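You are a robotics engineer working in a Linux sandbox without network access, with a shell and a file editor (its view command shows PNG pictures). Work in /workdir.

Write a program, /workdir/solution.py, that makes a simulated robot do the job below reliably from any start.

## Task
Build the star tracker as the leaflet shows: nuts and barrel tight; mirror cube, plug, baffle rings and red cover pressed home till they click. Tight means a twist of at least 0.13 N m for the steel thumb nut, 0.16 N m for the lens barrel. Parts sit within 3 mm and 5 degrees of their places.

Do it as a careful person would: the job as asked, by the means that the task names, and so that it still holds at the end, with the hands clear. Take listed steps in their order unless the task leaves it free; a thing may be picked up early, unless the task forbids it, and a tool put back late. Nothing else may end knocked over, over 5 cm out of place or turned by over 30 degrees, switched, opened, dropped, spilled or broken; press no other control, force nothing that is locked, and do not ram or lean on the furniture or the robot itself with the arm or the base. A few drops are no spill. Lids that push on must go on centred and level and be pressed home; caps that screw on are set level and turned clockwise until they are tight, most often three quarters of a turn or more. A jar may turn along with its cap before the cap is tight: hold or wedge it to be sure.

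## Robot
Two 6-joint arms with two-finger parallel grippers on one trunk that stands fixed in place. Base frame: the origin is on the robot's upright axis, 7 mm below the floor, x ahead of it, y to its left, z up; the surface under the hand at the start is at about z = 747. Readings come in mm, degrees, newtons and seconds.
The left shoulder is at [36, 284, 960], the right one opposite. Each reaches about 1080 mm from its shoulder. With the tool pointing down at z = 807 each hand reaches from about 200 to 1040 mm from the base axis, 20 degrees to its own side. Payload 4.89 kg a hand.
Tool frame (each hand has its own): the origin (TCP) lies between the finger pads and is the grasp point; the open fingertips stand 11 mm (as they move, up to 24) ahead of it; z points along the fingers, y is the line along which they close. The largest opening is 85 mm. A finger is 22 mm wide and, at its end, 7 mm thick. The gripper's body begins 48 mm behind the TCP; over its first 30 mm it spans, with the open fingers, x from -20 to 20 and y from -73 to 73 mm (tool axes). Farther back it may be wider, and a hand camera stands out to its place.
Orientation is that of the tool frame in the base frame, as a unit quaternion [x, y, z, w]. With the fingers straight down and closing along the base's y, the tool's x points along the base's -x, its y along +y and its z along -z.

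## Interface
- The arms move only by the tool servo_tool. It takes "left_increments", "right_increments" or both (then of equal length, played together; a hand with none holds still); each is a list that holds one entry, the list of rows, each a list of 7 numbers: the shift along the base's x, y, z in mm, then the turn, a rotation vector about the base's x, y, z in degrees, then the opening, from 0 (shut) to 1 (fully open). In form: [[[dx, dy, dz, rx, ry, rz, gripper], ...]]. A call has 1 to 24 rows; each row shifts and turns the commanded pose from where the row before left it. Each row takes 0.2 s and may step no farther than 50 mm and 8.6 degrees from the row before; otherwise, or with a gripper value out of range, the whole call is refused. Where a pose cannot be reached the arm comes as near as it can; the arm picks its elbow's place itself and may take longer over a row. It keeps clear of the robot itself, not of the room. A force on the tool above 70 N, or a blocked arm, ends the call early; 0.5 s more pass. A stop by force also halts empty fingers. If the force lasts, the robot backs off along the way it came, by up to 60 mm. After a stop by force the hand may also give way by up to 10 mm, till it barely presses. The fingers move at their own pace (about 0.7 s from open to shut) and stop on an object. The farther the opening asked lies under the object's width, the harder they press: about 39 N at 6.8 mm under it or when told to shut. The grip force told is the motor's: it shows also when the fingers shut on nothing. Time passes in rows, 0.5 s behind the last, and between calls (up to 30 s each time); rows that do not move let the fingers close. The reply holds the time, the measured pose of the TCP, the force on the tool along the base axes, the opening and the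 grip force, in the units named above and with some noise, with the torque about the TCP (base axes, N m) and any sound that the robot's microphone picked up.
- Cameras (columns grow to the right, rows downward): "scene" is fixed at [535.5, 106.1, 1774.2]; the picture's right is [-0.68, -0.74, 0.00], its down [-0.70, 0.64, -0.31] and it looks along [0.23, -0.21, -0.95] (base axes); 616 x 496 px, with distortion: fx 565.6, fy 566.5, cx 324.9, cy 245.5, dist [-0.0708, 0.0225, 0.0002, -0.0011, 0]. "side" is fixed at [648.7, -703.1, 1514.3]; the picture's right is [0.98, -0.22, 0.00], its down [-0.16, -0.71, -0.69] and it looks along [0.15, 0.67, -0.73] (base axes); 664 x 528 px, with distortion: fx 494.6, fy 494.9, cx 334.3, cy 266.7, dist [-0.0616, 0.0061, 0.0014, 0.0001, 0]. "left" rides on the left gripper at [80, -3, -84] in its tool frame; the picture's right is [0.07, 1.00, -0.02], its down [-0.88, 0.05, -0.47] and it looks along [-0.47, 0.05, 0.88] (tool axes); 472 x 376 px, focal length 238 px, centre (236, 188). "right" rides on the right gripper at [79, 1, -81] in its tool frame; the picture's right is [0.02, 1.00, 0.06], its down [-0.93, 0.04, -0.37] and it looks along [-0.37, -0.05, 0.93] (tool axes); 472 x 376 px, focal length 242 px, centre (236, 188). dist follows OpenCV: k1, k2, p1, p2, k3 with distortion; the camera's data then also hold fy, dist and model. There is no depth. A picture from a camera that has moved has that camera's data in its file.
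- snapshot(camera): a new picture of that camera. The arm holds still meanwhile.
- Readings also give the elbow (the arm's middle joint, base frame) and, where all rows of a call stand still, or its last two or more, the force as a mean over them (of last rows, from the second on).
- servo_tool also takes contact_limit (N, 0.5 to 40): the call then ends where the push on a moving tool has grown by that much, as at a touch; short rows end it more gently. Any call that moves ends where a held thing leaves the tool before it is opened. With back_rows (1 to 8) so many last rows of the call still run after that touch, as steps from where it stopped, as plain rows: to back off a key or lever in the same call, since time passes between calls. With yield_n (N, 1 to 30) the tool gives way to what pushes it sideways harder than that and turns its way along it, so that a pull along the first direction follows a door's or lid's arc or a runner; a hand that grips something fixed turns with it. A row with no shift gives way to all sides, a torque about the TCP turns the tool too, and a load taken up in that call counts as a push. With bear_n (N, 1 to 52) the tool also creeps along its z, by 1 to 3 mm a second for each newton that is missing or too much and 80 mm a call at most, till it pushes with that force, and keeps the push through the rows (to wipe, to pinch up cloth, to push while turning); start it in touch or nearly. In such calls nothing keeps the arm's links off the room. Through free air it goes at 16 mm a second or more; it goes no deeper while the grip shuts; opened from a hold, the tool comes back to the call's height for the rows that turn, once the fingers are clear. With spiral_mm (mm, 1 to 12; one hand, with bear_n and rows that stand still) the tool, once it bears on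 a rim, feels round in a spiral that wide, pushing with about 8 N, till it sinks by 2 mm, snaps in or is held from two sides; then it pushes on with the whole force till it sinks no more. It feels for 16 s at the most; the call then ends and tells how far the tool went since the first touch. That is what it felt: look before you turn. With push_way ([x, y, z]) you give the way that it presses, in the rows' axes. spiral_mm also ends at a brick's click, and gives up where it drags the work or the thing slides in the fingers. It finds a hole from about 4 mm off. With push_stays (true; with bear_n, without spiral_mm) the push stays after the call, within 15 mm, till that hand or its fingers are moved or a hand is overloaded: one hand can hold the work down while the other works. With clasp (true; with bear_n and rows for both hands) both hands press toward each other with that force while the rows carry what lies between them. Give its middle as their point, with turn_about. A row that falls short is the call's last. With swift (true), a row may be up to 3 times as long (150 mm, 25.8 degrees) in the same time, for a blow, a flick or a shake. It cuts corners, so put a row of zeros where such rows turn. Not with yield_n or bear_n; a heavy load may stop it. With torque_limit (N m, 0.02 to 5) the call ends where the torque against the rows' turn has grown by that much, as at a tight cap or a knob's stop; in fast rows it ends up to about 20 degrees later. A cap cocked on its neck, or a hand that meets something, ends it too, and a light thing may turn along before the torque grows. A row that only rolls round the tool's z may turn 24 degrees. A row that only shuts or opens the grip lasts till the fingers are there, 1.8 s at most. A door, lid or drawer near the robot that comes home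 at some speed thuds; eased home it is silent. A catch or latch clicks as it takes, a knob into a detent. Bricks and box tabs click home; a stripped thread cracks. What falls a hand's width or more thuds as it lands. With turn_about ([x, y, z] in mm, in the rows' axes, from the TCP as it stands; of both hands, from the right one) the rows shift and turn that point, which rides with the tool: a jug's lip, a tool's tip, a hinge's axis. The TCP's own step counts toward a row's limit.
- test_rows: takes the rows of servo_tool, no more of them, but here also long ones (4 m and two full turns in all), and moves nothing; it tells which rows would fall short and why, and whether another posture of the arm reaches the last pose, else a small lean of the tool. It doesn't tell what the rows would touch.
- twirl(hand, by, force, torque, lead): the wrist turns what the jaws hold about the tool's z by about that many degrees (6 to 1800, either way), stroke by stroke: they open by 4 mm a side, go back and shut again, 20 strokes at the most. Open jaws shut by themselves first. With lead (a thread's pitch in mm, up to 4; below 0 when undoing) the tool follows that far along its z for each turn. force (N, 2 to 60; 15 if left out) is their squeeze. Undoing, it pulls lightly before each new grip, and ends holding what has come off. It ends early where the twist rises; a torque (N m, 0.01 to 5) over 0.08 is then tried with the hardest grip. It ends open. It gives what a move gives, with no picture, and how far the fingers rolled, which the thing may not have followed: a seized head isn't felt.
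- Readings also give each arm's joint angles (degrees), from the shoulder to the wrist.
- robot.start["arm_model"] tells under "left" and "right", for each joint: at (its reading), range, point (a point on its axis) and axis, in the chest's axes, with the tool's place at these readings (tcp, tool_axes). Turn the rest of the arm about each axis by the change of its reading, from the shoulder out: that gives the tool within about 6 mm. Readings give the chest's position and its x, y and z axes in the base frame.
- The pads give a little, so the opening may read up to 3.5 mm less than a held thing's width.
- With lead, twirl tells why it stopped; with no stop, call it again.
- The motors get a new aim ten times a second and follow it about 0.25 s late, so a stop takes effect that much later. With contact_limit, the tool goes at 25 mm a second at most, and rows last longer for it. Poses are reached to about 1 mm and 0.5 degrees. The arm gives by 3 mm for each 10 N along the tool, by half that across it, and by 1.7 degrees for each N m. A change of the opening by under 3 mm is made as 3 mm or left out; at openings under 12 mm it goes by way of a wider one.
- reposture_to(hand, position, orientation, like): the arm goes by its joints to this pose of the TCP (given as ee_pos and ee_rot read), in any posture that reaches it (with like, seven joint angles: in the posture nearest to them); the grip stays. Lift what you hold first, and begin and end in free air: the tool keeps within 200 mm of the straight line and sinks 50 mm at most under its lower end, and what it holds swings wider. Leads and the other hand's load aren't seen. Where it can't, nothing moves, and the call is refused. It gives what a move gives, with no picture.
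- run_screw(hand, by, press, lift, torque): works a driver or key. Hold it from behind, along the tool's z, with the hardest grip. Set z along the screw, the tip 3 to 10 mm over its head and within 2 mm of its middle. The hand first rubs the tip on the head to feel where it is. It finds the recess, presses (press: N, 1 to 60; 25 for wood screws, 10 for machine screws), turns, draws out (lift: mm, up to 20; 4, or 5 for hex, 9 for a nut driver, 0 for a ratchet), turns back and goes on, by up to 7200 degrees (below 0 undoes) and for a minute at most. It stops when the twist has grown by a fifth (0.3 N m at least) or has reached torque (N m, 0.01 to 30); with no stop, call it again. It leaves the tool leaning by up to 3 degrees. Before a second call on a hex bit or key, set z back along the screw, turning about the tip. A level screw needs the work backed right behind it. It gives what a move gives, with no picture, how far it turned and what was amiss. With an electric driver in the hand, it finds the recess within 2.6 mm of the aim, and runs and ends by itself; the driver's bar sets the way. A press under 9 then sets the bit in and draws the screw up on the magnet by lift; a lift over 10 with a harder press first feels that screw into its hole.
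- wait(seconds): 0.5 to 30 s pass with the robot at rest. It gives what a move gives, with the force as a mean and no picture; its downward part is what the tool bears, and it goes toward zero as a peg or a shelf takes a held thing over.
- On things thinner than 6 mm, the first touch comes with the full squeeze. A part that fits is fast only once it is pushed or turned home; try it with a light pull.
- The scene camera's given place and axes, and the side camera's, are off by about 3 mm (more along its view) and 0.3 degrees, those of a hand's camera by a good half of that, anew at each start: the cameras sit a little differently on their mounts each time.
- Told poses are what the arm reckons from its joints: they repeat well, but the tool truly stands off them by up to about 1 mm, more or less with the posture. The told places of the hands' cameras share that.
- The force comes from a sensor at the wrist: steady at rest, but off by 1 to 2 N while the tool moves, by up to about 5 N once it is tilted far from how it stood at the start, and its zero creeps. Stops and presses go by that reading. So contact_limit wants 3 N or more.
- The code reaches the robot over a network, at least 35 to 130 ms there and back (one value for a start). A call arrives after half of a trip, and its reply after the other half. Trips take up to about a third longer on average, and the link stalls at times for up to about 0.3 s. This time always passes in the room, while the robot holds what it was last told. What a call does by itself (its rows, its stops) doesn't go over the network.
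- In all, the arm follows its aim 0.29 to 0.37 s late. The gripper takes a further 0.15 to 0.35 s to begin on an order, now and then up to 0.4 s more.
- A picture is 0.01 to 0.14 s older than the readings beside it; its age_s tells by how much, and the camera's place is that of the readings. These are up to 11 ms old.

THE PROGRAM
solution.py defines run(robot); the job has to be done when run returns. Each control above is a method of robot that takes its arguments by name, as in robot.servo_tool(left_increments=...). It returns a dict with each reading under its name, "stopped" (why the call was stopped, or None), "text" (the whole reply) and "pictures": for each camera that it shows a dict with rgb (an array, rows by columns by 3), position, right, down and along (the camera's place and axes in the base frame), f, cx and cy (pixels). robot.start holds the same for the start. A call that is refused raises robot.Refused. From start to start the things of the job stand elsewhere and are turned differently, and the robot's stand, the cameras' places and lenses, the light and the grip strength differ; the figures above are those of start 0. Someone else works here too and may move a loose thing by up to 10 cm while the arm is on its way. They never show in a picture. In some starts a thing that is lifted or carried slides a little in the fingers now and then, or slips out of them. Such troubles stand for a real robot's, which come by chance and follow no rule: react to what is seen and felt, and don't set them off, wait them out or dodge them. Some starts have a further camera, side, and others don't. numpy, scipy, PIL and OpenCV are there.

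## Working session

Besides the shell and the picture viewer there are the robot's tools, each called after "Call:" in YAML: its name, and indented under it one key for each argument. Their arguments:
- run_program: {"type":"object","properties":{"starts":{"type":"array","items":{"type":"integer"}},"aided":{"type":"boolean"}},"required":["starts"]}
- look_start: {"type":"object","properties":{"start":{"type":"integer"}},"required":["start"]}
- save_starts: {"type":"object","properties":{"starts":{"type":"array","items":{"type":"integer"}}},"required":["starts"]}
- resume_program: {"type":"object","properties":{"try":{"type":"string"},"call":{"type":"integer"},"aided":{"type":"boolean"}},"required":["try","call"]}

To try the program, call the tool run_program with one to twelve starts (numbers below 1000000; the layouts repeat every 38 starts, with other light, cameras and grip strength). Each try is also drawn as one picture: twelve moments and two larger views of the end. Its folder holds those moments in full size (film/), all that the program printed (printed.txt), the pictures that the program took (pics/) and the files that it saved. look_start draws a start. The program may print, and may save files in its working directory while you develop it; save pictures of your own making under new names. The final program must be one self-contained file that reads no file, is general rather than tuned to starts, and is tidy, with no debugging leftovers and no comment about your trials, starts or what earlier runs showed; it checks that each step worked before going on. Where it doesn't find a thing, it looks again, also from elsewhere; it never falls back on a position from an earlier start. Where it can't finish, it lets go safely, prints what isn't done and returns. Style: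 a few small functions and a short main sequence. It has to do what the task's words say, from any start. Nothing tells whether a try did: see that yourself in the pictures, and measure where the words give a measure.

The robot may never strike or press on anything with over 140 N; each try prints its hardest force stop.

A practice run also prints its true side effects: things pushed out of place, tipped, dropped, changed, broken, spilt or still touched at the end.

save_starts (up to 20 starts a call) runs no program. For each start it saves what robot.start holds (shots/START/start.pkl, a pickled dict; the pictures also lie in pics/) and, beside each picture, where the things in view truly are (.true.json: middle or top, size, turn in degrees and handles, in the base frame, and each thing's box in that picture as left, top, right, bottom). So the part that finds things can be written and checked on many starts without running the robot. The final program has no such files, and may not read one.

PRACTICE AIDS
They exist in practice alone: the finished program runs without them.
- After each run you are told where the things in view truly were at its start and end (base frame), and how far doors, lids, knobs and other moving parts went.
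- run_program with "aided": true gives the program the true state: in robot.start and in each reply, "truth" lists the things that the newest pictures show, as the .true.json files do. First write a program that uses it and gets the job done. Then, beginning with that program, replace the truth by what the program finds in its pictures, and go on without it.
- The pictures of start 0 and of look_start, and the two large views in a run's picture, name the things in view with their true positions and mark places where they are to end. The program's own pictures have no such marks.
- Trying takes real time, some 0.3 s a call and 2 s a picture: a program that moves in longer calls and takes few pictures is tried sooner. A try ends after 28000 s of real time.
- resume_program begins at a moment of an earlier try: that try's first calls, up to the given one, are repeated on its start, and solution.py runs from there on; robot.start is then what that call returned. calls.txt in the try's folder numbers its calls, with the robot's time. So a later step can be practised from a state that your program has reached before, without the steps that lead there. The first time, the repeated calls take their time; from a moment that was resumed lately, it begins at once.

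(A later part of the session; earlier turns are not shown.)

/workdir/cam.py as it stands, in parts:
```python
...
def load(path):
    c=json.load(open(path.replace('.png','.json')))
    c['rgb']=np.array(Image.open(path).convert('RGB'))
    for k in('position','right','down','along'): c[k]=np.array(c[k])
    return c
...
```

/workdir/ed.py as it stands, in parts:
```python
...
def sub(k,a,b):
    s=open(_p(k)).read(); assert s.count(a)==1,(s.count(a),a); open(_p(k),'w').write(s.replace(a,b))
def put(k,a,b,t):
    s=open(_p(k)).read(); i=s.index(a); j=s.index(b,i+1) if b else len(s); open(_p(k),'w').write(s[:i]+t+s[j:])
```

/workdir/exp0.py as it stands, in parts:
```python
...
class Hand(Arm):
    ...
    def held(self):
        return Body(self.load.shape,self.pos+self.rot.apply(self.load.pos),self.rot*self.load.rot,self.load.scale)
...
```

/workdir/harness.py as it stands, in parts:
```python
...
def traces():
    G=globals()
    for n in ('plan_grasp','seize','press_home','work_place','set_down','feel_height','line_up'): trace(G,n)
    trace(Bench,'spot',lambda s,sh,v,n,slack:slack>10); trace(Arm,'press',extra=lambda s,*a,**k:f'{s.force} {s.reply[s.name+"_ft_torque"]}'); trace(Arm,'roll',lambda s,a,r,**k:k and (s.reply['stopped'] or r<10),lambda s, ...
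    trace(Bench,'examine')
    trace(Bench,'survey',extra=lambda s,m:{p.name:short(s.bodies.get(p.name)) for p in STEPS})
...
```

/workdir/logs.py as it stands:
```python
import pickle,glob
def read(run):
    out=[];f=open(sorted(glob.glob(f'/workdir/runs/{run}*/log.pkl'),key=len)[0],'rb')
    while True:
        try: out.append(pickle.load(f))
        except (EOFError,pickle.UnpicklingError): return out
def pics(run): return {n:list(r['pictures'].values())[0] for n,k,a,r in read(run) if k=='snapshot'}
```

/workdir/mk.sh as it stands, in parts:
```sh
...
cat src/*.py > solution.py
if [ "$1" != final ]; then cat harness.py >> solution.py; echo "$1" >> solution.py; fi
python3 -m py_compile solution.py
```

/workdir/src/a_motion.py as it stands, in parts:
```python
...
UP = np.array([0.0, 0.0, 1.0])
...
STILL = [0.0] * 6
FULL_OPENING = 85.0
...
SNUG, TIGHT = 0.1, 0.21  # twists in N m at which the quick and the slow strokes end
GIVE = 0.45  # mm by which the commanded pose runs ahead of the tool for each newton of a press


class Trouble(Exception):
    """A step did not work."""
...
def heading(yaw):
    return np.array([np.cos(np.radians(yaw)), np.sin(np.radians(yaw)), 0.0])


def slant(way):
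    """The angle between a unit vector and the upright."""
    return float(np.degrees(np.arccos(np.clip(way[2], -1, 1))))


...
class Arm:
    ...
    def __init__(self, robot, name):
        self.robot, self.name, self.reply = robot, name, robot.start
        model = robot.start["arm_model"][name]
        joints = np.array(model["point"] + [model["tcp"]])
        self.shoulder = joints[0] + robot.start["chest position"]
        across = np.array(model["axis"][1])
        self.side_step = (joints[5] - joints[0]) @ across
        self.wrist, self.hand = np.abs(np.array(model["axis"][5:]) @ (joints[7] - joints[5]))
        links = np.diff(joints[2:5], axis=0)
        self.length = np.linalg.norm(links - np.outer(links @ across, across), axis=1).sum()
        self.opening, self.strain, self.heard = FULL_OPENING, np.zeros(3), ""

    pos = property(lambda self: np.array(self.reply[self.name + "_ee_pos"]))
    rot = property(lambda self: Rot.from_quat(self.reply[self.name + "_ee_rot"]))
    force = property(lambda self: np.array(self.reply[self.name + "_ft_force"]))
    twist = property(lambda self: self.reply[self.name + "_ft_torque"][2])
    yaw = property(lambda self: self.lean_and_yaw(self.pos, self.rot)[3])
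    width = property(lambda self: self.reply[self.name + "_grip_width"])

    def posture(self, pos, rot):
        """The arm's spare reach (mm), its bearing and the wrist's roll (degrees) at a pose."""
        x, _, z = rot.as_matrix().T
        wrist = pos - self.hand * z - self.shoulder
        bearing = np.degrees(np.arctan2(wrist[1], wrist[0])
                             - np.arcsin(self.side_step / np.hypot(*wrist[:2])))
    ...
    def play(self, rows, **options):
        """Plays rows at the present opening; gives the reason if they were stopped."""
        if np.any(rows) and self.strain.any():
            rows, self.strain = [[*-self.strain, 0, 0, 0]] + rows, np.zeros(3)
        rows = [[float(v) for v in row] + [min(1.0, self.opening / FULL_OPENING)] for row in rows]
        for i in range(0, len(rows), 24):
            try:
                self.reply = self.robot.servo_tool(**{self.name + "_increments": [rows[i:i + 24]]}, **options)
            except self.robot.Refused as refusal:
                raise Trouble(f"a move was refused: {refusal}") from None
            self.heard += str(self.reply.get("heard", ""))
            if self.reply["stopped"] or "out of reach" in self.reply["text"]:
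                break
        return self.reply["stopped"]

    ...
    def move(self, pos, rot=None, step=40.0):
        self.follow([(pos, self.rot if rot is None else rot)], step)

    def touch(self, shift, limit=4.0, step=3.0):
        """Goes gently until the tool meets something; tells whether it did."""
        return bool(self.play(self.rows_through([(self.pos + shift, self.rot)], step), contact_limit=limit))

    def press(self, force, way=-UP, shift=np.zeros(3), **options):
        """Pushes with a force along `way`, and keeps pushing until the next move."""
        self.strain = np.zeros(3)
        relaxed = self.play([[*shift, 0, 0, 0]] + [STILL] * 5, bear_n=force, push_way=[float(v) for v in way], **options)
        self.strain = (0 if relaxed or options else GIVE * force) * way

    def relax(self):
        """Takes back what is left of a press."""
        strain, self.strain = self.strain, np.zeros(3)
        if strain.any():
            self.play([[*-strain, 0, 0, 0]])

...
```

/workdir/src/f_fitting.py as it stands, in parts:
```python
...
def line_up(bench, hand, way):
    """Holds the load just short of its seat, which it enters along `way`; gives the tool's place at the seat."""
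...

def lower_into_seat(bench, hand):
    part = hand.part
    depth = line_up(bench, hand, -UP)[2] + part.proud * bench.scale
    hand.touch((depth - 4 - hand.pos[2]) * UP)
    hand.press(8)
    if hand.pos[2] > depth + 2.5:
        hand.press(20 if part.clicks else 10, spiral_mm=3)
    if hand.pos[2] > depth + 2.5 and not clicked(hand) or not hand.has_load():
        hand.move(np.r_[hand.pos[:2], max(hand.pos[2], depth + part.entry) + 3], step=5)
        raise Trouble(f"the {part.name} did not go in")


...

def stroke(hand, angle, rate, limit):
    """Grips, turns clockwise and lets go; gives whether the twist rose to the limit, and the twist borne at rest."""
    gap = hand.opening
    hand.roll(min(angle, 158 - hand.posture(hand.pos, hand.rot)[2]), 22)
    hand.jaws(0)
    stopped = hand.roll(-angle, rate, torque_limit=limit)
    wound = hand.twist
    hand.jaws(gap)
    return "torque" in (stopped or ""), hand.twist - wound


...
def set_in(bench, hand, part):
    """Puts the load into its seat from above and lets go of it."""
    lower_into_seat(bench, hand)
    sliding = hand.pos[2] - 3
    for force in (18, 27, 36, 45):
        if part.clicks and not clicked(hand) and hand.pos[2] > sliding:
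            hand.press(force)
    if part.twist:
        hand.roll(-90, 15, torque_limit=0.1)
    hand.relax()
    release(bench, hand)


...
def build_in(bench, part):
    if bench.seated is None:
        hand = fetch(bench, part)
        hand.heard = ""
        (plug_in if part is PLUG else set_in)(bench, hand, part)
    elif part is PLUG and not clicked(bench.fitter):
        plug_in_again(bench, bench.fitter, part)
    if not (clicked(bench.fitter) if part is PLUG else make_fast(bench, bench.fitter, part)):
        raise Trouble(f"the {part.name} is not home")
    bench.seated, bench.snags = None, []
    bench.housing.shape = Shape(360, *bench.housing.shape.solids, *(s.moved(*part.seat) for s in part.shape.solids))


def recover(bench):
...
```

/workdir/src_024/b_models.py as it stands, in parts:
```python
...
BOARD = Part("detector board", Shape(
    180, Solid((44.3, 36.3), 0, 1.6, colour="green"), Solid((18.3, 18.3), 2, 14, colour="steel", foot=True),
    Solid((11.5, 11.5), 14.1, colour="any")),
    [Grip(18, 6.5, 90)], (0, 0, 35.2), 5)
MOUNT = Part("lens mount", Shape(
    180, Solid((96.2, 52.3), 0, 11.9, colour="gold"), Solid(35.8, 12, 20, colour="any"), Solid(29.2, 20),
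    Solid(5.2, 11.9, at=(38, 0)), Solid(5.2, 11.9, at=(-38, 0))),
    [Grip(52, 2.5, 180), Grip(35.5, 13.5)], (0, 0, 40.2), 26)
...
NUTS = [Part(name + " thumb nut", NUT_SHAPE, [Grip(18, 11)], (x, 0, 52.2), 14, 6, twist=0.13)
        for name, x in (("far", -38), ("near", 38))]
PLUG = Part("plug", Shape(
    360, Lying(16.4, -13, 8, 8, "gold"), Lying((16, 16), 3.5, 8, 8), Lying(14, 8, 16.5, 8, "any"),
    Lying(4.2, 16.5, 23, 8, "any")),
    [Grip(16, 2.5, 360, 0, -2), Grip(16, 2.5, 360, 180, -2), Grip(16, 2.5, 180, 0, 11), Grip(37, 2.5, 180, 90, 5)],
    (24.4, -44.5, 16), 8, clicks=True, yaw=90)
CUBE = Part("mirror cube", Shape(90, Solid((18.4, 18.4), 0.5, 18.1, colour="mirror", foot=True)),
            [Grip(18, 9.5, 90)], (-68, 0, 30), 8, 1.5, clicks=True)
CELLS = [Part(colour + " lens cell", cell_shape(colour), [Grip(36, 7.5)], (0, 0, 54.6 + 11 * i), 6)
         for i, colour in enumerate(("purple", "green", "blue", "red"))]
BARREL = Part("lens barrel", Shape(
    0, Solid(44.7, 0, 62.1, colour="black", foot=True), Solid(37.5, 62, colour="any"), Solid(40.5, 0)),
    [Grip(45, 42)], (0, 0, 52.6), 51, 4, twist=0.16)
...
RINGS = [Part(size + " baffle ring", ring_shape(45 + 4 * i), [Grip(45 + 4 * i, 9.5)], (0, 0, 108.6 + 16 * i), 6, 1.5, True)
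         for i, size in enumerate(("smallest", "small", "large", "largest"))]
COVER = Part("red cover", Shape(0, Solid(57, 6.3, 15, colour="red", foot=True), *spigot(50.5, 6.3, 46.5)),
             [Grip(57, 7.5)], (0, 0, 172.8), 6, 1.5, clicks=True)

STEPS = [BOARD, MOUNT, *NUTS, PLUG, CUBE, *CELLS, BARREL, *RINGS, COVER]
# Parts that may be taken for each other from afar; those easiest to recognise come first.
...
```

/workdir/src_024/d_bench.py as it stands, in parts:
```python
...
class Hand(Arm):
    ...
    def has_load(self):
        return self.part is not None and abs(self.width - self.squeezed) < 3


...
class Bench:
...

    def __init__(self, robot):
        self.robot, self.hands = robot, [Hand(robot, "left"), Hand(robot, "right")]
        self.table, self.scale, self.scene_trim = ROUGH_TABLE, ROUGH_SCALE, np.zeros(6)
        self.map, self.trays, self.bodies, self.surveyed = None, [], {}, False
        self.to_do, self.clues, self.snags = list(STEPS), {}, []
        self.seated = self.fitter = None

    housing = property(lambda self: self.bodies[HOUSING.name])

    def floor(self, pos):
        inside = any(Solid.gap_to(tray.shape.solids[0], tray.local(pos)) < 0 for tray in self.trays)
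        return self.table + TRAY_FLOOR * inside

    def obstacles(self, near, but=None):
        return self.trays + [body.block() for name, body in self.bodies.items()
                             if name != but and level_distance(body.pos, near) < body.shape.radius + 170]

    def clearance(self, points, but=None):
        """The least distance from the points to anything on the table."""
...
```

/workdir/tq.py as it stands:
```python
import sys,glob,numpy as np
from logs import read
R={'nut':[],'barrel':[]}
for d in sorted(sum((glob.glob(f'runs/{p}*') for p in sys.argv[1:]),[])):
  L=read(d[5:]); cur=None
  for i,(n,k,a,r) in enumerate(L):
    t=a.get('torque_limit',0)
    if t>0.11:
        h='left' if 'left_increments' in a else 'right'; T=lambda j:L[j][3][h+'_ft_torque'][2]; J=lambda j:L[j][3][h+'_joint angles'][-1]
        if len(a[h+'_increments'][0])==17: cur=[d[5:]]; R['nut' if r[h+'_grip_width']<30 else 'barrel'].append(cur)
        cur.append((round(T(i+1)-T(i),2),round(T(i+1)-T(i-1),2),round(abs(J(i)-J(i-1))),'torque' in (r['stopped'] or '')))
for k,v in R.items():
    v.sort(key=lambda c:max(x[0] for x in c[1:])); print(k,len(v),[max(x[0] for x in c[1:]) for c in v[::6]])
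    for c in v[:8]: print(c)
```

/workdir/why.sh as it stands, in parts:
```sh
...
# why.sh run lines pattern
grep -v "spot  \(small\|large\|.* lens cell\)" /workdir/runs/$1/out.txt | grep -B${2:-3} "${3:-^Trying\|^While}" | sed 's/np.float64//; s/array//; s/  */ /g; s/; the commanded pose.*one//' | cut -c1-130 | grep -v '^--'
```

View /workdir/v/b.png

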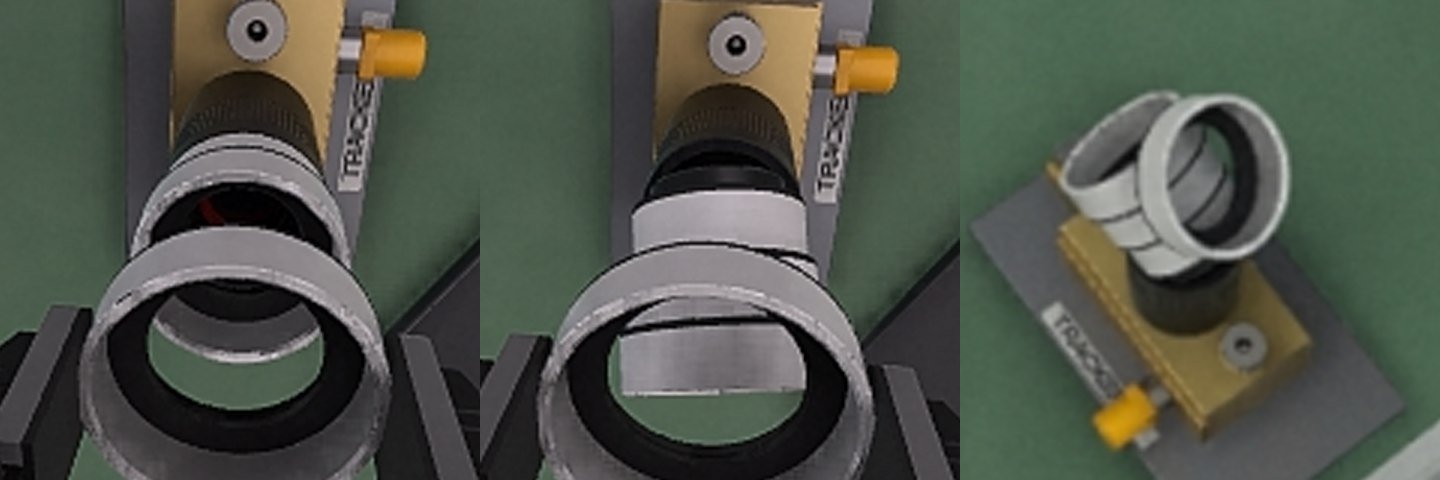

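```bash
cd /workdir && for r in 016_start3 016_start6 017_start58 023_start120; do echo $r; sed -n '/HEARD.*pop/,$p' runs/$r/out.txt | grep "HEARD\|press\|====\|Try" | sed 's/np.float64//; s/array//; s/  */ /g; s/ [0-9]*s\]/]/' | cut -c1-110; done
```

```text
016_start3
[478] HEARD snap, pop
[478] press r[751. -34.2 891.8]w48.8 27 -> [-4.7 -9. 25.7] [0.09, 0.17, 0.02]
[479] HEARD snap
[484] press_home r[751.3 -34.2 923.7]w40.0 large baffle ring -> 0.10 
[484] ===== largest baffle ring 10:44:09 cpu 56
[498] press r[750. -35.6 910.8]w52.8 8 -> [-0.1 -2. 7.1] [0.03, -0.13, -0.03]
[499] press r[750.4 -35.7 910.6]w52.8 18 -> [-3.2 -1.8 18.3] [-0.04, 0.0, 0.0]
[500] press r[750.3 -35.6 907.4]w52.8 27 -> [-1.7 -2.9 26.8] [0.0, 0.05, 0.03]
[501] HEARD snap
[501] press r[750.4 -35.6 905.6]w52.8 36 -> [-5.9 -5.1 35.7] [-0.19, 0.11, 0.02]
[507] press_home r[750.2 -35.8 937.1]w43.6 largest baffle ring -> -0.40 
[507] ===== red cover 10:45:07 cpu 57
[521] press r[751.8 -36.1 923.4]w52.4 8 -> [0.3 0. 8.1] [-0.03, -0.02, -0.02]
[522] press r[751.7 -36.3 923.1]w52.4 18 -> [ 0. -0.4 17.3] [0.07, 0.04, -0.02]
[523] HEARD snap
[523] press r[751.7 -36.1 922. ]w52.4 27 -> [-0.7 -1.5 26.9] [-0.02, 0.05, -0.02]
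[529] press_home r[750.2 -36.1 947.9]w4.0 red cover -> 0.52 
[529] ===== park 10:45:54 cpu 59
016_start6
[509] HEARD pop, snap
[509] press r[765.1 -27.1 927.9]w55.1 20 {'spiral_mm': 3} -> [-0.3 -0.4 0.6] [0.11, -0.06, 0.04]
[514] press_home r[764.3 -27. 958.5]w47.3 largest baffle ring -> 1.12 
[514] ===== red cover 10:45:03 cpu 94
[528] press r[765.6 -26.1 943.2]w55.1 8 -> [-2.1 -0.9 7.5] [0.09, 0.0, 0.0]
[529] HEARD snap
[529] press r[765.3 -25.8 941.9]w55.1 18 -> [-3.1 -2.9 17.2] [0.32, 0.13, 0.03]
[535] press_home r[764.9 -26.1 969.2]w4.1 red cover -> 1.52 
[535] ===== park 10:45:46 cpu 95
017_start58
[476] HEARD pop
[476] press r[775.1 8.2 931.3]w56.4 20 {'spiral_mm': 3} -> [1.9 5. 7.5] [0.31, -0.24, 0.01]
[477] press r[775.4 8.2 930.8]w56.4 18 -> [ 0.7 3. 17.2] [0.26, -0.12, -0.04]
[478] HEARD snap
[478] press r[776.5 8.6 927.2]w56.4 27 -> [-0.8 4. 25.5] [0.3, -0.05, -0.03]
[484] press_home r[774.2 7.2 958.7]w47.2 largest baffle ring -> 1.47 
[484] ===== red cover 11:15:20 cpu 53
[498] press r[776.7 9.8 946.3]w56.4 8 -> [-1.1 -0.1 7.2] [0.02, -0.05, -0.03]
[499] press r[776.8 9.8 945.9]w56.4 18 -> [-1.8 -0.8 19.2] [-0.01, 0.03, -0.03]
[500] HEARD snap
[500] press r[776.9 9.6 944.7]w56.4 27 -> [-1.9 -1.2 25.7] [-0.05, 0.11, -0.02]
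[506] press_home r[776.6 9.4 971.6]w4.0 red cover -> 2.27 
[506] ===== park 11:16:08 cpu 54
023_start120
[473] HEARD pop
[473] press r[761.6 -24.9 930.6]w55.1 20 {'spiral_mm': 3} -> [-0.8 1.6 7.2] [0.13, -0.04, 0.0]
[474] press r[761.9 -24.6 930.2]w55.1 18 -> [-2.2 1.2 17.2] [0.14, 0.04, 0.01]
[475] HEARD snap
[475] press r[761.7 -24.6 926.7]w55.1 27 -> [-1.1 3.3 24.9] [0.1, 0.07, 0.0]
[481] press_home r[761.3 -25.5 958.5]w46.2 largest baffle ring -> 1.66 
[481] ===== red cover 15:33:40 cpu 74
[495] press r[761.3 -23.1 945. ]w55.1 8 -> [-0.7 -0.1 6.8] [0.01, -0.03, 0.02]
[496] HEARD snap
[496] press r[761.8 -23.2 943.6]w55.1 18 -> [-1.4 -1.2 17.6] [-0.01, 0.13, 0.03]
[502] press_home r[761.6 -23.3 970.5]w4.1 red cover -> 2.38 
[502] ===== park 15:34:20 cpu 76
```

```bash
cd /workdir
cat > t26.py <<'EOF'
"""ring insertions: aim, first touch, wrench, final"""
import sys,glob,re,numpy as np,pickle
from logs import read
np.set_printoptions(precision=1,suppress=True,linewidth=170)
R=[]
for d in sorted(sum((glob.glob(f'runs/{p}*') for p in sys.argv[1:]),[])):
    L={n:(k,a,r) for n,k,a,r in read(d[5:])}
    for blk in open(d+'/out.txt').read().split('=====')[1:]:
        name=re.match(r' (.*?) \d\d:',blk)[1]
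        m=list(re.finditer(r'\[(\d+) \d+s\] line_up +([lr]).*-> \[(.*?)\]',blk))
        if not m or name=='plug': continue
        m=m[-1]; n=int(m[1]); h={'l':'left','r':'right'}[m[2]]; aim=np.array(m[3].split(),float)
        if n+12 not in L: continue
        P=lambda j:np.array(L[j][2][h+'_ee_pos']); W=lambda j:np.r_[L[j][2][h+'_ft_force'],L[j][2][h+'_ft_torque']]
        j=n+2
        while 'bear_n' in L[j][1]: j+=1
        R.append(dict(run=d[5:],name=name,h=h,aim=aim,pre=P(n)-aim,touch=P(n+1)-aim,p8=P(n+2)-aim,w=W(n+2)-W(n),spiral='spiral_mm' in L[n+3][1],sp=P(n+3)-aim,end=P(j)-aim,
           presses=[(L[i][1]['bear_n'],P(i)-aim,W(i)-W(n),L[i][2].get('heard','')) for i in range(n+2,j)]))
pickle.dump(R,open('ins.pkl','wb'))
for key in ('board','mount','nut','cube','cell','barrel','smallest','small ','large ','largest','cover'):
    S=[r for r in R if key in r['name']]
    print(key,len(S),'spiral',sum(r['spiral'] for r in S),*[f"{k} {np.mean([r[k][:2] for r in S],0)}+-{np.std([r[k][:2] for r in S],0)}" for k in('pre','touch','end')],'z8',np.percentile([r['p8'][2] for r in S],[0,25,50,75,90,100]))
for r in R:
    if 'ring' in r['name'] and r['spiral']: print(r['run'][-3:],r['name'][:7],r['h'][0],r['touch'],r['p8'][2].round(1),r['w'][:3],(r['w'][3:5]*100).round(),'->',r['end'][:2])
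EOF
python3 t26.py 017 022 023 024
```

```text
board 43 spiral 25 pre [-0.1 -0. ]+-[0.4 0.4] touch [ 0. -0.]+-[0.5 0.4] end [-0.9  0.6]+-[1.8 1.8] z8 [-0.4  0.1  4.4  4.9  5.   5.2]
mount 42 spiral 3 pre [-0.  -0.1]+-[0.5 0.4] touch [ 0.2 -0. ]+-[0.4 0.4] end [ 0.1 -0. ]+-[0.7 0.3] z8 [-0.6 -0.2 -0.1  0.2  0.5 24.2]
nut 84 spiral 0 pre [0.1 0.1]+-[0.4 0.5] touch [-0.1  0.1]+-[0.3 0.3] end [-0.1  0.1]+-[0.5 0.5] z8 [3.  4.  4.6 5.2 5.5 6.5]
cube 42 spiral 16 pre [ 0.1 -0.1]+-[0.3 0.4] touch [ 0.1 -0. ]+-[0.4 0.3] end [-0.   0.1]+-[0.7 0.5] z8 [-0.2  1.3  1.5  6.3  6.8  7.9]
cell 167 spiral 12 pre [0. 0.]+-[0.4 0.4] touch [ 0.  -0.1]+-[0.4 0.4] end [-0.1 -0.1]+-[0.9 0.8] z8 [-0.6  0.3  0.6  0.8  1.1  4.4]
barrel 41 spiral 1 pre [-0.   0.2]+-[0.4 0.4] touch [-0.1 -0.1]+-[0.3 0.4] end [-0.2 -0.1]+-[0.5 0.5] z8 [ 2.1  2.8  3.   3.3  3.6 50.7]
smallest 41 spiral 8 pre [ 0.1 -0.1]+-[0.4 0.4] touch [ 0.1 -0. ]+-[0.3 0.2] end [ 0.4 -0.2]+-[0.9 0.8] z8 [0.3 1.1 1.5 3.6 4.5 5.4]
small  41 spiral 6 pre [ 0.2 -0. ]+-[0.4 0.4] touch [0.2 0. ]+-[0.3 0.3] end [ 0.4 -0.1]+-[0.5 0.4] z8 [0.5 1.3 1.5 2.  4.  5.2]
large  41 spiral 3 pre [ 0.1 -0.1]+-[0.5 0.4] touch [ 0.2 -0.1]+-[0.3 0.3] end [0.5 0. ]+-[0.4 0.4] z8 [0.4 1.2 1.5 2.1 3.5 4.9]
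largest 41 spiral 3 pre [ 0.1 -0.1]+-[0.4 0.4] touch [ 0.2 -0. ]+-[0.3 0.3] end [ 0.5 -0.1]+-[0.3 0.3] z8 [0.5 1.2 1.7 2.2 3.2 5.5]
cover 14 spiral 0 pre [-0.1 -0.1]+-[0.5 0.3] touch [ 0.1 -0.1]+-[0.2 0.3] end [ 0.3 -0. ]+-[0.2 0.2] z8 [0.5 1.1 1.6 2.2 2.5 3.1]
t54 smalles r [ 0.  -0.1  5.3] 5.0 [-3.  -1.5  7.8] [  8. -10.] -> [-0.1 -0.2]
t54 largest r [0.  0.7 5.9] 5.5 [-2.1 -1.6  7.7] [ 7. -1.] -> [0.5 0.7]
t55 smalles r [-0.1 -0.2  4.5] 4.0 [-4.4 -1.6  7.9] [1. 0.] -> [-1.4 -3.1]
t55 small b r [-0.1  0.6  5.1] 4.7 [-1.6 -2.   7.1] [ 9. -2.] -> [-1.4 -2.2]
t57 smalles r [-0.3  0.2  4.9] 4.1 [ 1.2 -1.8  3.8] [-13.   4.] -> [ 2.9 -3.1]
t58 largest r [0.7 0.  4.9] 4.4 [-1.9 -2.6  6.8] [24. -4.] -> [ 0.3 -1. ]
t42 small b r [0.6 0.4 4.1] 4.0 [-2.5 -1.4  7.7] [  4. -14.] -> [0.5 0. ]
t46 large b r [0.1 0.  5.3] 4.9 [-3.1 -0.8  7.7] [12. -6.] -> [0. 0.]
t52 smalles r [ 0.3 -0.3  5.3] 5.1 [-2.7 -0.3  7.4] [-9. -6.] -> [-3.5  2.3]
117 smalles r [ 0.1 -0.1  5. ] 4.5 [-2.7 -0.5  7.4] [ 0. -5.] -> [ 1.4 -0.1]
119 smalles r [0.5 0.5 5.6] 5.4 [-3.  -2.   8.4] [10. -4.] -> [-0.8  0. ]
119 large b r [0.  0.1 5.5] 4.2 [-1.5 -0.9  6.6] [3. 2.] -> [1.1 0.4]
120 largest r [0.8 0.3 5.1] 4.1 [-1.8  0.1  5.1] [-13.  -3.] -> [ 0.2 -0.7]
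121 small b r [ 0.5 -0.2  5.2] 4.2 [-3.8 -0.2  8.4] [-2. -9.] -> [ 0.9 -0.3]
128 smalles r [0.5 0.3 4.4] 4.3 [-2.9 -1.9  7.1] [15. -2.] -> [-0.1 -0.3]
128 small b r [0.5 0.  5.4] 5.2 [-3.9 -1.1  9. ] [-5. -7.] -> [-0.4 -0.3]
128 large b r [0.1 0.1 4.6] 4.1 [-1.7 -1.4  7. ] [6. 2.] -> [0.7 2. ]
129 small b r [0.2 0.3 5.4] 5.2 [-2.8 -1.8  7.5] [ 8. -7.] -> [-0.5 -0.5]
136 small b r [0.3 0.4 4.5] 4.0 [-1.6 -0.3  5.8] [-4.  2.] -> [1.2 0.1]
137 smalles r [0.3 0.1 4.8] 4.6 [-2.5 -2.1  7.5] [6. 3.] -> [-0.9 -1.1]
```

```bash
cd /workdir && cat > /tmp/t.py <<'EOF'
import pickle,numpy as np
np.set_printoptions(precision=1,suppress=True,linewidth=170)
R=pickle.load(open('ins.pkl','rb'))
def cp(w,rz=-0.03): return 1000*np.array([(rz*w[0]-w[4])/w[2],(w[3]+rz*w[1])/w[2]])
for key,lo in (('ring',2.6),('cube',3),('board',2.5),('cell',2.5)):
  for h in ('left','right'):
    for nm,f in (('in',lambda r:r['touch'][2]<lo+.4),('tilt',lambda r:r['touch'][2]>=lo+.4 and not r['spiral']),('rim',lambda r:r['spiral'])):
        S=[r for r in R if key in r['name'] and r['h']==h and f(r)]
        if S: print(key,h,nm,len(S),'touch',np.mean([r['touch'] for r in S],0),'p8',np.mean([r['p8'] for r in S],0),'F',np.mean([r['w'][:3] for r in S],0),'cp',np.mean([cp(r['w']) for r in S],0),np.std([cp(r['w']) for r in S],0))
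for h in ('left','right'):
  for F in (18,27,36,45):
    S=[p for r in R if r['h']==h and not r['spiral'] for p in r['presses'] if p[0]==F and not p[3]]
    if S: print(h,F,len(S),'pos',np.mean([p[1] for p in S],0),'F',np.mean([p[2][:3] for p in S],0),np.std([p[2][:3] for p in S],0))
import collections
D=collections.defaultdict(list)
for r in R:
    if 'ring' in r['name'] or 'cover' in r['name']: D[r['run']].append(round(r['touch'][2]))
print(*[k[-3:]+':'+''.join(map(str,v)) for k,v in D.items()])
EOF
python3 /tmp/t.py
```

```text
ring left in 2 touch [0.1 0.1 1.2] p8 [0.2 0.  1.1] F [-0.9  0.3  7.9] cp [-7.8  7.3] [3.5 8.3]
ring right in 73 touch [ 0.1 -0.1  1.6] p8 [0.3 0.  1.4] F [-0.8 -0.5  7.7] cp [-1.5  0. ] [10.7  9.2]
ring right tilt 69 touch [ 0.2 -0.   4. ] p8 [0.2 0.  1.8] F [-1.1 -0.5  7.3] cp [2.8 1.9] [17.9 13.2]
ring right rim 20 touch [0.3 0.2 5. ] p8 [0.1 0.1 4.6] F [-2.4 -1.3  7.2] cp [13.5  8.9] [10.3 16.4]
cube left in 18 touch [-0.1 -0.   1.5] p8 [ 0.1 -0.1  1.3] F [-1.2  0.5  7.8] cp [-1.3  0.5] [7.1 7.8]
cube left tilt 7 touch [ 0.2 -0.2  6.1] p8 [ 0.3 -0.   1.2] F [-1.   0.5  7.1] cp [-0.4 -2.9] [11.8 12.6]
cube left rim 15 touch [0.2 0.1 6.5] p8 [0.2 0.  6.5] F [-1.8  1.   7.6] cp [-4.2  1.3] [10.5  8.5]
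cube right in 1 touch [ 0.6 -0.1  1.9] p8 [0.8 0.  1.8] F [-2.5 -0.4  7.8] cp [5.8 0.3] [0. 0.]
cube right rim 1 touch [0.1 0.1 6.3] p8 [0.1 0.2 6.2] F [-1.4 -0.1  8.5] cp [-18.6  -7.9] [0. 0.]
board left in 10 touch [ 0.  -0.1  0. ] p8 [ 0.3 -0.2 -0. ] F [-1.   0.8  7.6] cp [4.5 4.6] [18.2 15.9]
board left tilt 5 touch [-0.2  0.1  4.6] p8 [ 0.1 -0.2  0.1] F [-1.5  1.2  7.4] cp [ 0.3 -4.1] [18.8  6.2]
board left rim 23 touch [ 0.1 -0.   4.9] p8 [ 0.3 -0.2  4.8] F [-1.1  0.5  7.9] cp [0.9 6.4] [20.8 15.4]
board right in 2 touch [0.  0.2 0.2] p8 [0.1 0.4 0.2] F [-2.2 -0.9  9.1] cp [ 0.4 -3. ] [16.4 13.7]
board right tilt 1 touch [ 0.3 -0.2  4.8] p8 [0.2 0.  0.3] F [ 1.  -2.4  7.9] cp [-17.7  19.2] [0. 0.]
board right rim 2 touch [ 0.1 -0.1  4.6] p8 [ 0.3 -0.   4.5] F [-0.4  0.2  5.8] cp [ 13.7 -11.2] [23.3  6.8]
cell left in 135 touch [ 0.  -0.1  0.6] p8 [ 0.1 -0.1  0.5] F [-1.5  0.9  7.8] cp [0.1 0. ] [11.  14.7]
cell left tilt 17 touch [-0.1 -0.1  3.7] p8 [-0.1 -0.2  0.7] F [-1.8  0.9  7. ] cp [-1.8 -4.7] [17.  14.3]
cell left rim 12 touch [-0.1 -0.1  3.9] p8 [-0.3 -0.1  3.6] F [-3.4  1.5  7.5] cp [10.4 -1.9] [8.2 7.7]
cell right in 3 touch [0.  0.4 0.8] p8 [0.2 0.5 0.6] F [-1.9 -0.4  8.9] cp [-2.5 -2. ] [ 7.2 15.4]
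left 18 20 pos [ 0.2 -0.2  1.2] F [-4.   1.9 18. ] [1.3 0.8 1. ]
left 27 7 pos [ 0.1 -0.2  0.9] F [-4.9  2.4 26.4] [1.6 1.1 0.4]
right 18 144 pos [0.3 0.1 1.3] F [-2.6 -1.3 17.4] [1.8 1.  1. ]
right 27 80 pos [ 0.6  0.1 -1.6] F [-3.1 -1.9 25. ] [1.7 1.3 1.4]
right 36 21 pos [ 0.8  0.2 -4. ] F [-5.1 -2.6 33.4] [2.  1.9 4.6]
right 45 3 pos [ 1.2 -0.1 -8.5] F [-3.6 -2.8 22.2] [ 4.9  2.8 17. ]
t39:14414 t54:5236 t55:45224 t57:5244 t58:42453 t59:22452 t60:4222 t63:4222 t64:44311 t65:4114 t66:3252 t40:4222 t41:3133 t42:1441 t46:2454 t50:11441 t51:34241 t52:5214 114:5425 115:1243 116:2244 117:5441 118:3114 119:62633 120:4445 121:45232 122:3112 123:3245 124:1244 128:4553 125:24244 127:14411 129:25224 130:4111 131:4242 132:4144 133:4224 134:51141 135:14142 136:3422 137:5523
```

Call:
save_starts:
  starts: [126,1000,1001,1002,1003,1004,1005,1006,1007,1008,1009,1010,1011,1012,1013,1014,1015,1016,1017,1018]

```text
shots/126: start.pkl, pics/000_scene.true.json, pics/000_right.true.json, pics/000_left.true.json, pics/000_side.true.json
shots/1000: start.pkl, pics/000_scene.true.json, pics/000_right.true.json, pics/000_left.true.json, pics/000_side.true.json
shots/1001: start.pkl, pics/000_scene.true.json, pics/000_right.true.json, pics/000_left.true.json, pics/000_side.true.json
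shots/1002: start.pkl, pics/000_scene.true.json, pics/000_right.true.json, pics/000_left.true.json, pics/000_side.true.json
shots/1003: start.pkl, pics/000_scene.true.json, pics/000_right.true.json, pics/000_left.true.json, pics/000_side.true.json
shots/1004: start.pkl, pics/000_scene.true.json, pics/000_right.true.json, pics/000_left.true.json, pics/000_side.true.json
shots/1005: start.pkl, pics/000_scene.true.json, pics/000_right.true.json, pics/000_left.true.json, pics/000_side.true.json
shots/1006: start.pkl, pics/000_scene.true.json, pics/000_right.true.json, pics/000_left.true.json, pics/000_side.true.json
shots/1007: start.pkl, pics/000_scene.true.json, pics/000_right.true.json, pics/000_left.true.json, pics/000_side.true.json
shots/1008: start.pkl, pics/000_scene.true.json, pics/000_right.true.json, pics/000_left.true.json, pics/000_side.true.json
shots/1009: start.pkl, pics/000_scene.true.json, pics/000_right.true.json, pics/000_left.true.json, pics/000_side.true.json
shots/1010: start.pkl, pics/000_scene.true.json, pics/000_right.true.json, pics/000_left.true.json, pics/000_side.true.json
shots/1011: start.pkl, pics/000_scene.true.json, pics/000_right.true.json, pics/000_left.true.json, pics/000_side.true.json
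shots/1012: start.pkl, pics/000_scene.true.json, pics/000_right.true.json, pics/000_left.true.json, pics/000_side.true.json
shots/1013: start.pkl, pics/000_scene.true.json, pics/000_right.true.json, pics/000_left.true.json, pics/000_side.true.json
shots/1014: start.pkl, pics/000_scene.true.json, pics/000_right.true.json, pics/000_left.true.json, pics/000_side.true.json
shots/1015: start.pkl, pics/000_scene.true.json, pics/000_right.true.json, pics/000_left.true.json, pics/000_side.true.json
shots/1016: start.pkl, pics/000_scene.true.json, pics/000_right.true.json, pics/000_left.true.json, pics/000_side.true.json
shots/1017: start.pkl, pics/000_scene.true.json, pics/000_right.true.json, pics/000_left.true.json, pics/000_side.true.json
shots/1018: start.pkl, pics/000_scene.true.json, pics/000_right.true.json, pics/000_left.true.json, pics/000_side.true.json
```

```bash
cd /workdir && cat > /tmp/e.py <<'EOF'
from ed import *
import re
sub('a','self.opening, self.strain, self.heard = FULL_OPENING, np.zeros(3), ""','self.opening, self.strain, self.clicks = FULL_OPENING, np.zeros(3), 0')
sub('a','''            self.heard += str(self.reply.get("heard", ""))
''','''            heard = str(self.reply.get("heard"))
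            self.clicks += heard.count("snap") + heard.count("click") - heard.count("pop")  # a pop undoes a click
''')
sub('a','''    twist = property(lambda self: self.reply[self.name + "_ft_torque"][2])
''','''    torque = property(lambda self: np.array(self.reply[self.name + "_ft_torque"]))
    outward = property(lambda self: heading(self.posture(self.pos, self.rot)[1]))
''')
sub('a','of a press\n','of a press\nCREEP = 0.08  # the share of that by which an arm that presses down creeps outward\n')
put('a','    def press(','    def relax(','''    def press(self, force, way=None, shift=np.zeros(3), **options):
        """Pushes with a force, straight down or along `way`, and keeps pushing until the next move."""
        way, self.strain = unit(-UP - CREEP * self.outward) if way is None else way, np.zeros(3)
        rows = [[*shift, 0, 0, 0]] + [STILL] * 5
        relaxed = self.play(rows, bear_n=force, push_way=[float(v) for v in way], **options)
        self.strain = (0 if relaxed or options else GIVE * force) * way

''')
sub('a','def slant(way):','def unit(vector):\n    return vector / (np.linalg.norm(vector) + 1e-9)\n\n\ndef slant(way):')
sub('d','''HOUSING.name])

    def floor''','''HOUSING.name])
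    clicked = property(lambda self: sum(hand.clicks for hand in self.hands) > 0)

    def floor''')
put('f','def lower_into_seat(','def stroke(','''def dip(hand, depth):
    """Lowers the load till it bears; gives the level way from its axis to where it bears."""
    force, torque = hand.force, hand.torque
    hand.touch((depth - 4 - hand.pos[2]) * UP)
    hand.press(8)
    torque = hand.torque - torque - np.cross(hand.held.pos - hand.pos, hand.force - force) / 1000
    return unit(np.cross(UP, torque))


def lower_into_seat(bench, hand):
    """Finds the seat by touch. The baffle would not stand a push from the side, so there the load is only dipped."""
    part, aim = hand.part, line_up(bench, hand, -UP)
    depth, clear = aim[2] + part.proud * bench.scale, aim[2] + part.entry * bench.scale + 3

    def is_in():
        return hand.pos[2] < depth + 2.5 or bench.clicked

    caught = dip(hand, depth)
    for _ in range(6 * (part in BAFFLE)):
        if not is_in():
            aim = aim - 0.6 * caught
            hand.move(np.r_[aim[:2], max(clear, hand.pos[2] + 2)], step=5)
            caught = dip(hand, depth)
    if not is_in():
        hand.press(20 if part.clicks else 10, -UP, spiral_mm=3)
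    if not is_in() or not hand.has_load():
        hand.move(np.r_[hand.pos[:2], max(clear, hand.pos[2]) + 3], step=5)
        raise Trouble(f"the {part.name} did not go in")


''')
s=open('src/f_fitting.py').read()
s=s.replace('clicked(bench.fitter)','bench.clicked').replace('clicked(hand)','bench.clicked').replace('hand.twist','hand.torque[2]').replace('        hand.heard = ""\n','')
open('src/f_fitting.py','w').write(s)
sub('f','sliding = hand.pos[2] - 3\n','sliding = hand.pos[2] - 7\n')
sub('f','''        if part.clicks and not bench.clicked and -2.5 < excess < 7:''','''        if part.clicks and not bench.clicked and -3 < hand.pos[2] - top[2] < 7:''')
sub('f','''    bench.seated, bench.snags = None, []
''','''    bench.seated, bench.snags = None, []
    for hand in bench.hands:
        hand.clicks = 0
''')
sub('b','STEPS = [BOARD, MOUNT, *NUTS, PLUG, CUBE, *CELLS, BARREL, *RINGS, COVER]','BAFFLE = [*RINGS, COVER]\nSTEPS = [BOARD, MOUNT, *NUTS, PLUG, CUBE, *CELLS, BARREL, *BAFFLE]')
sub('harness.py',"'line_up'): trace","'line_up','dip'): trace")
EOF
PYTHONPATH=. python3 /tmp/e.py; ./mk.sh ""; python3 tq.py 024 | head -3
```

```text
nut 22 [0.15, 0.18, 0.18, 0.19]
['024_start132', (0.14, -0.01, 18, True), (0.15, 0.0, 14, True), (0.09, -0.05, 12, True), (0.15, 0.0, 9, True), (0.13, 0.01, 0, True)]
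['024_start135', (0.14, 0.01, 18, True), (0.03, 0.0, 15, True), (0.1, -0.06, 12, True), (0.13, 0.0, 10, True), (0.15, -0.03, 1, True)]
```

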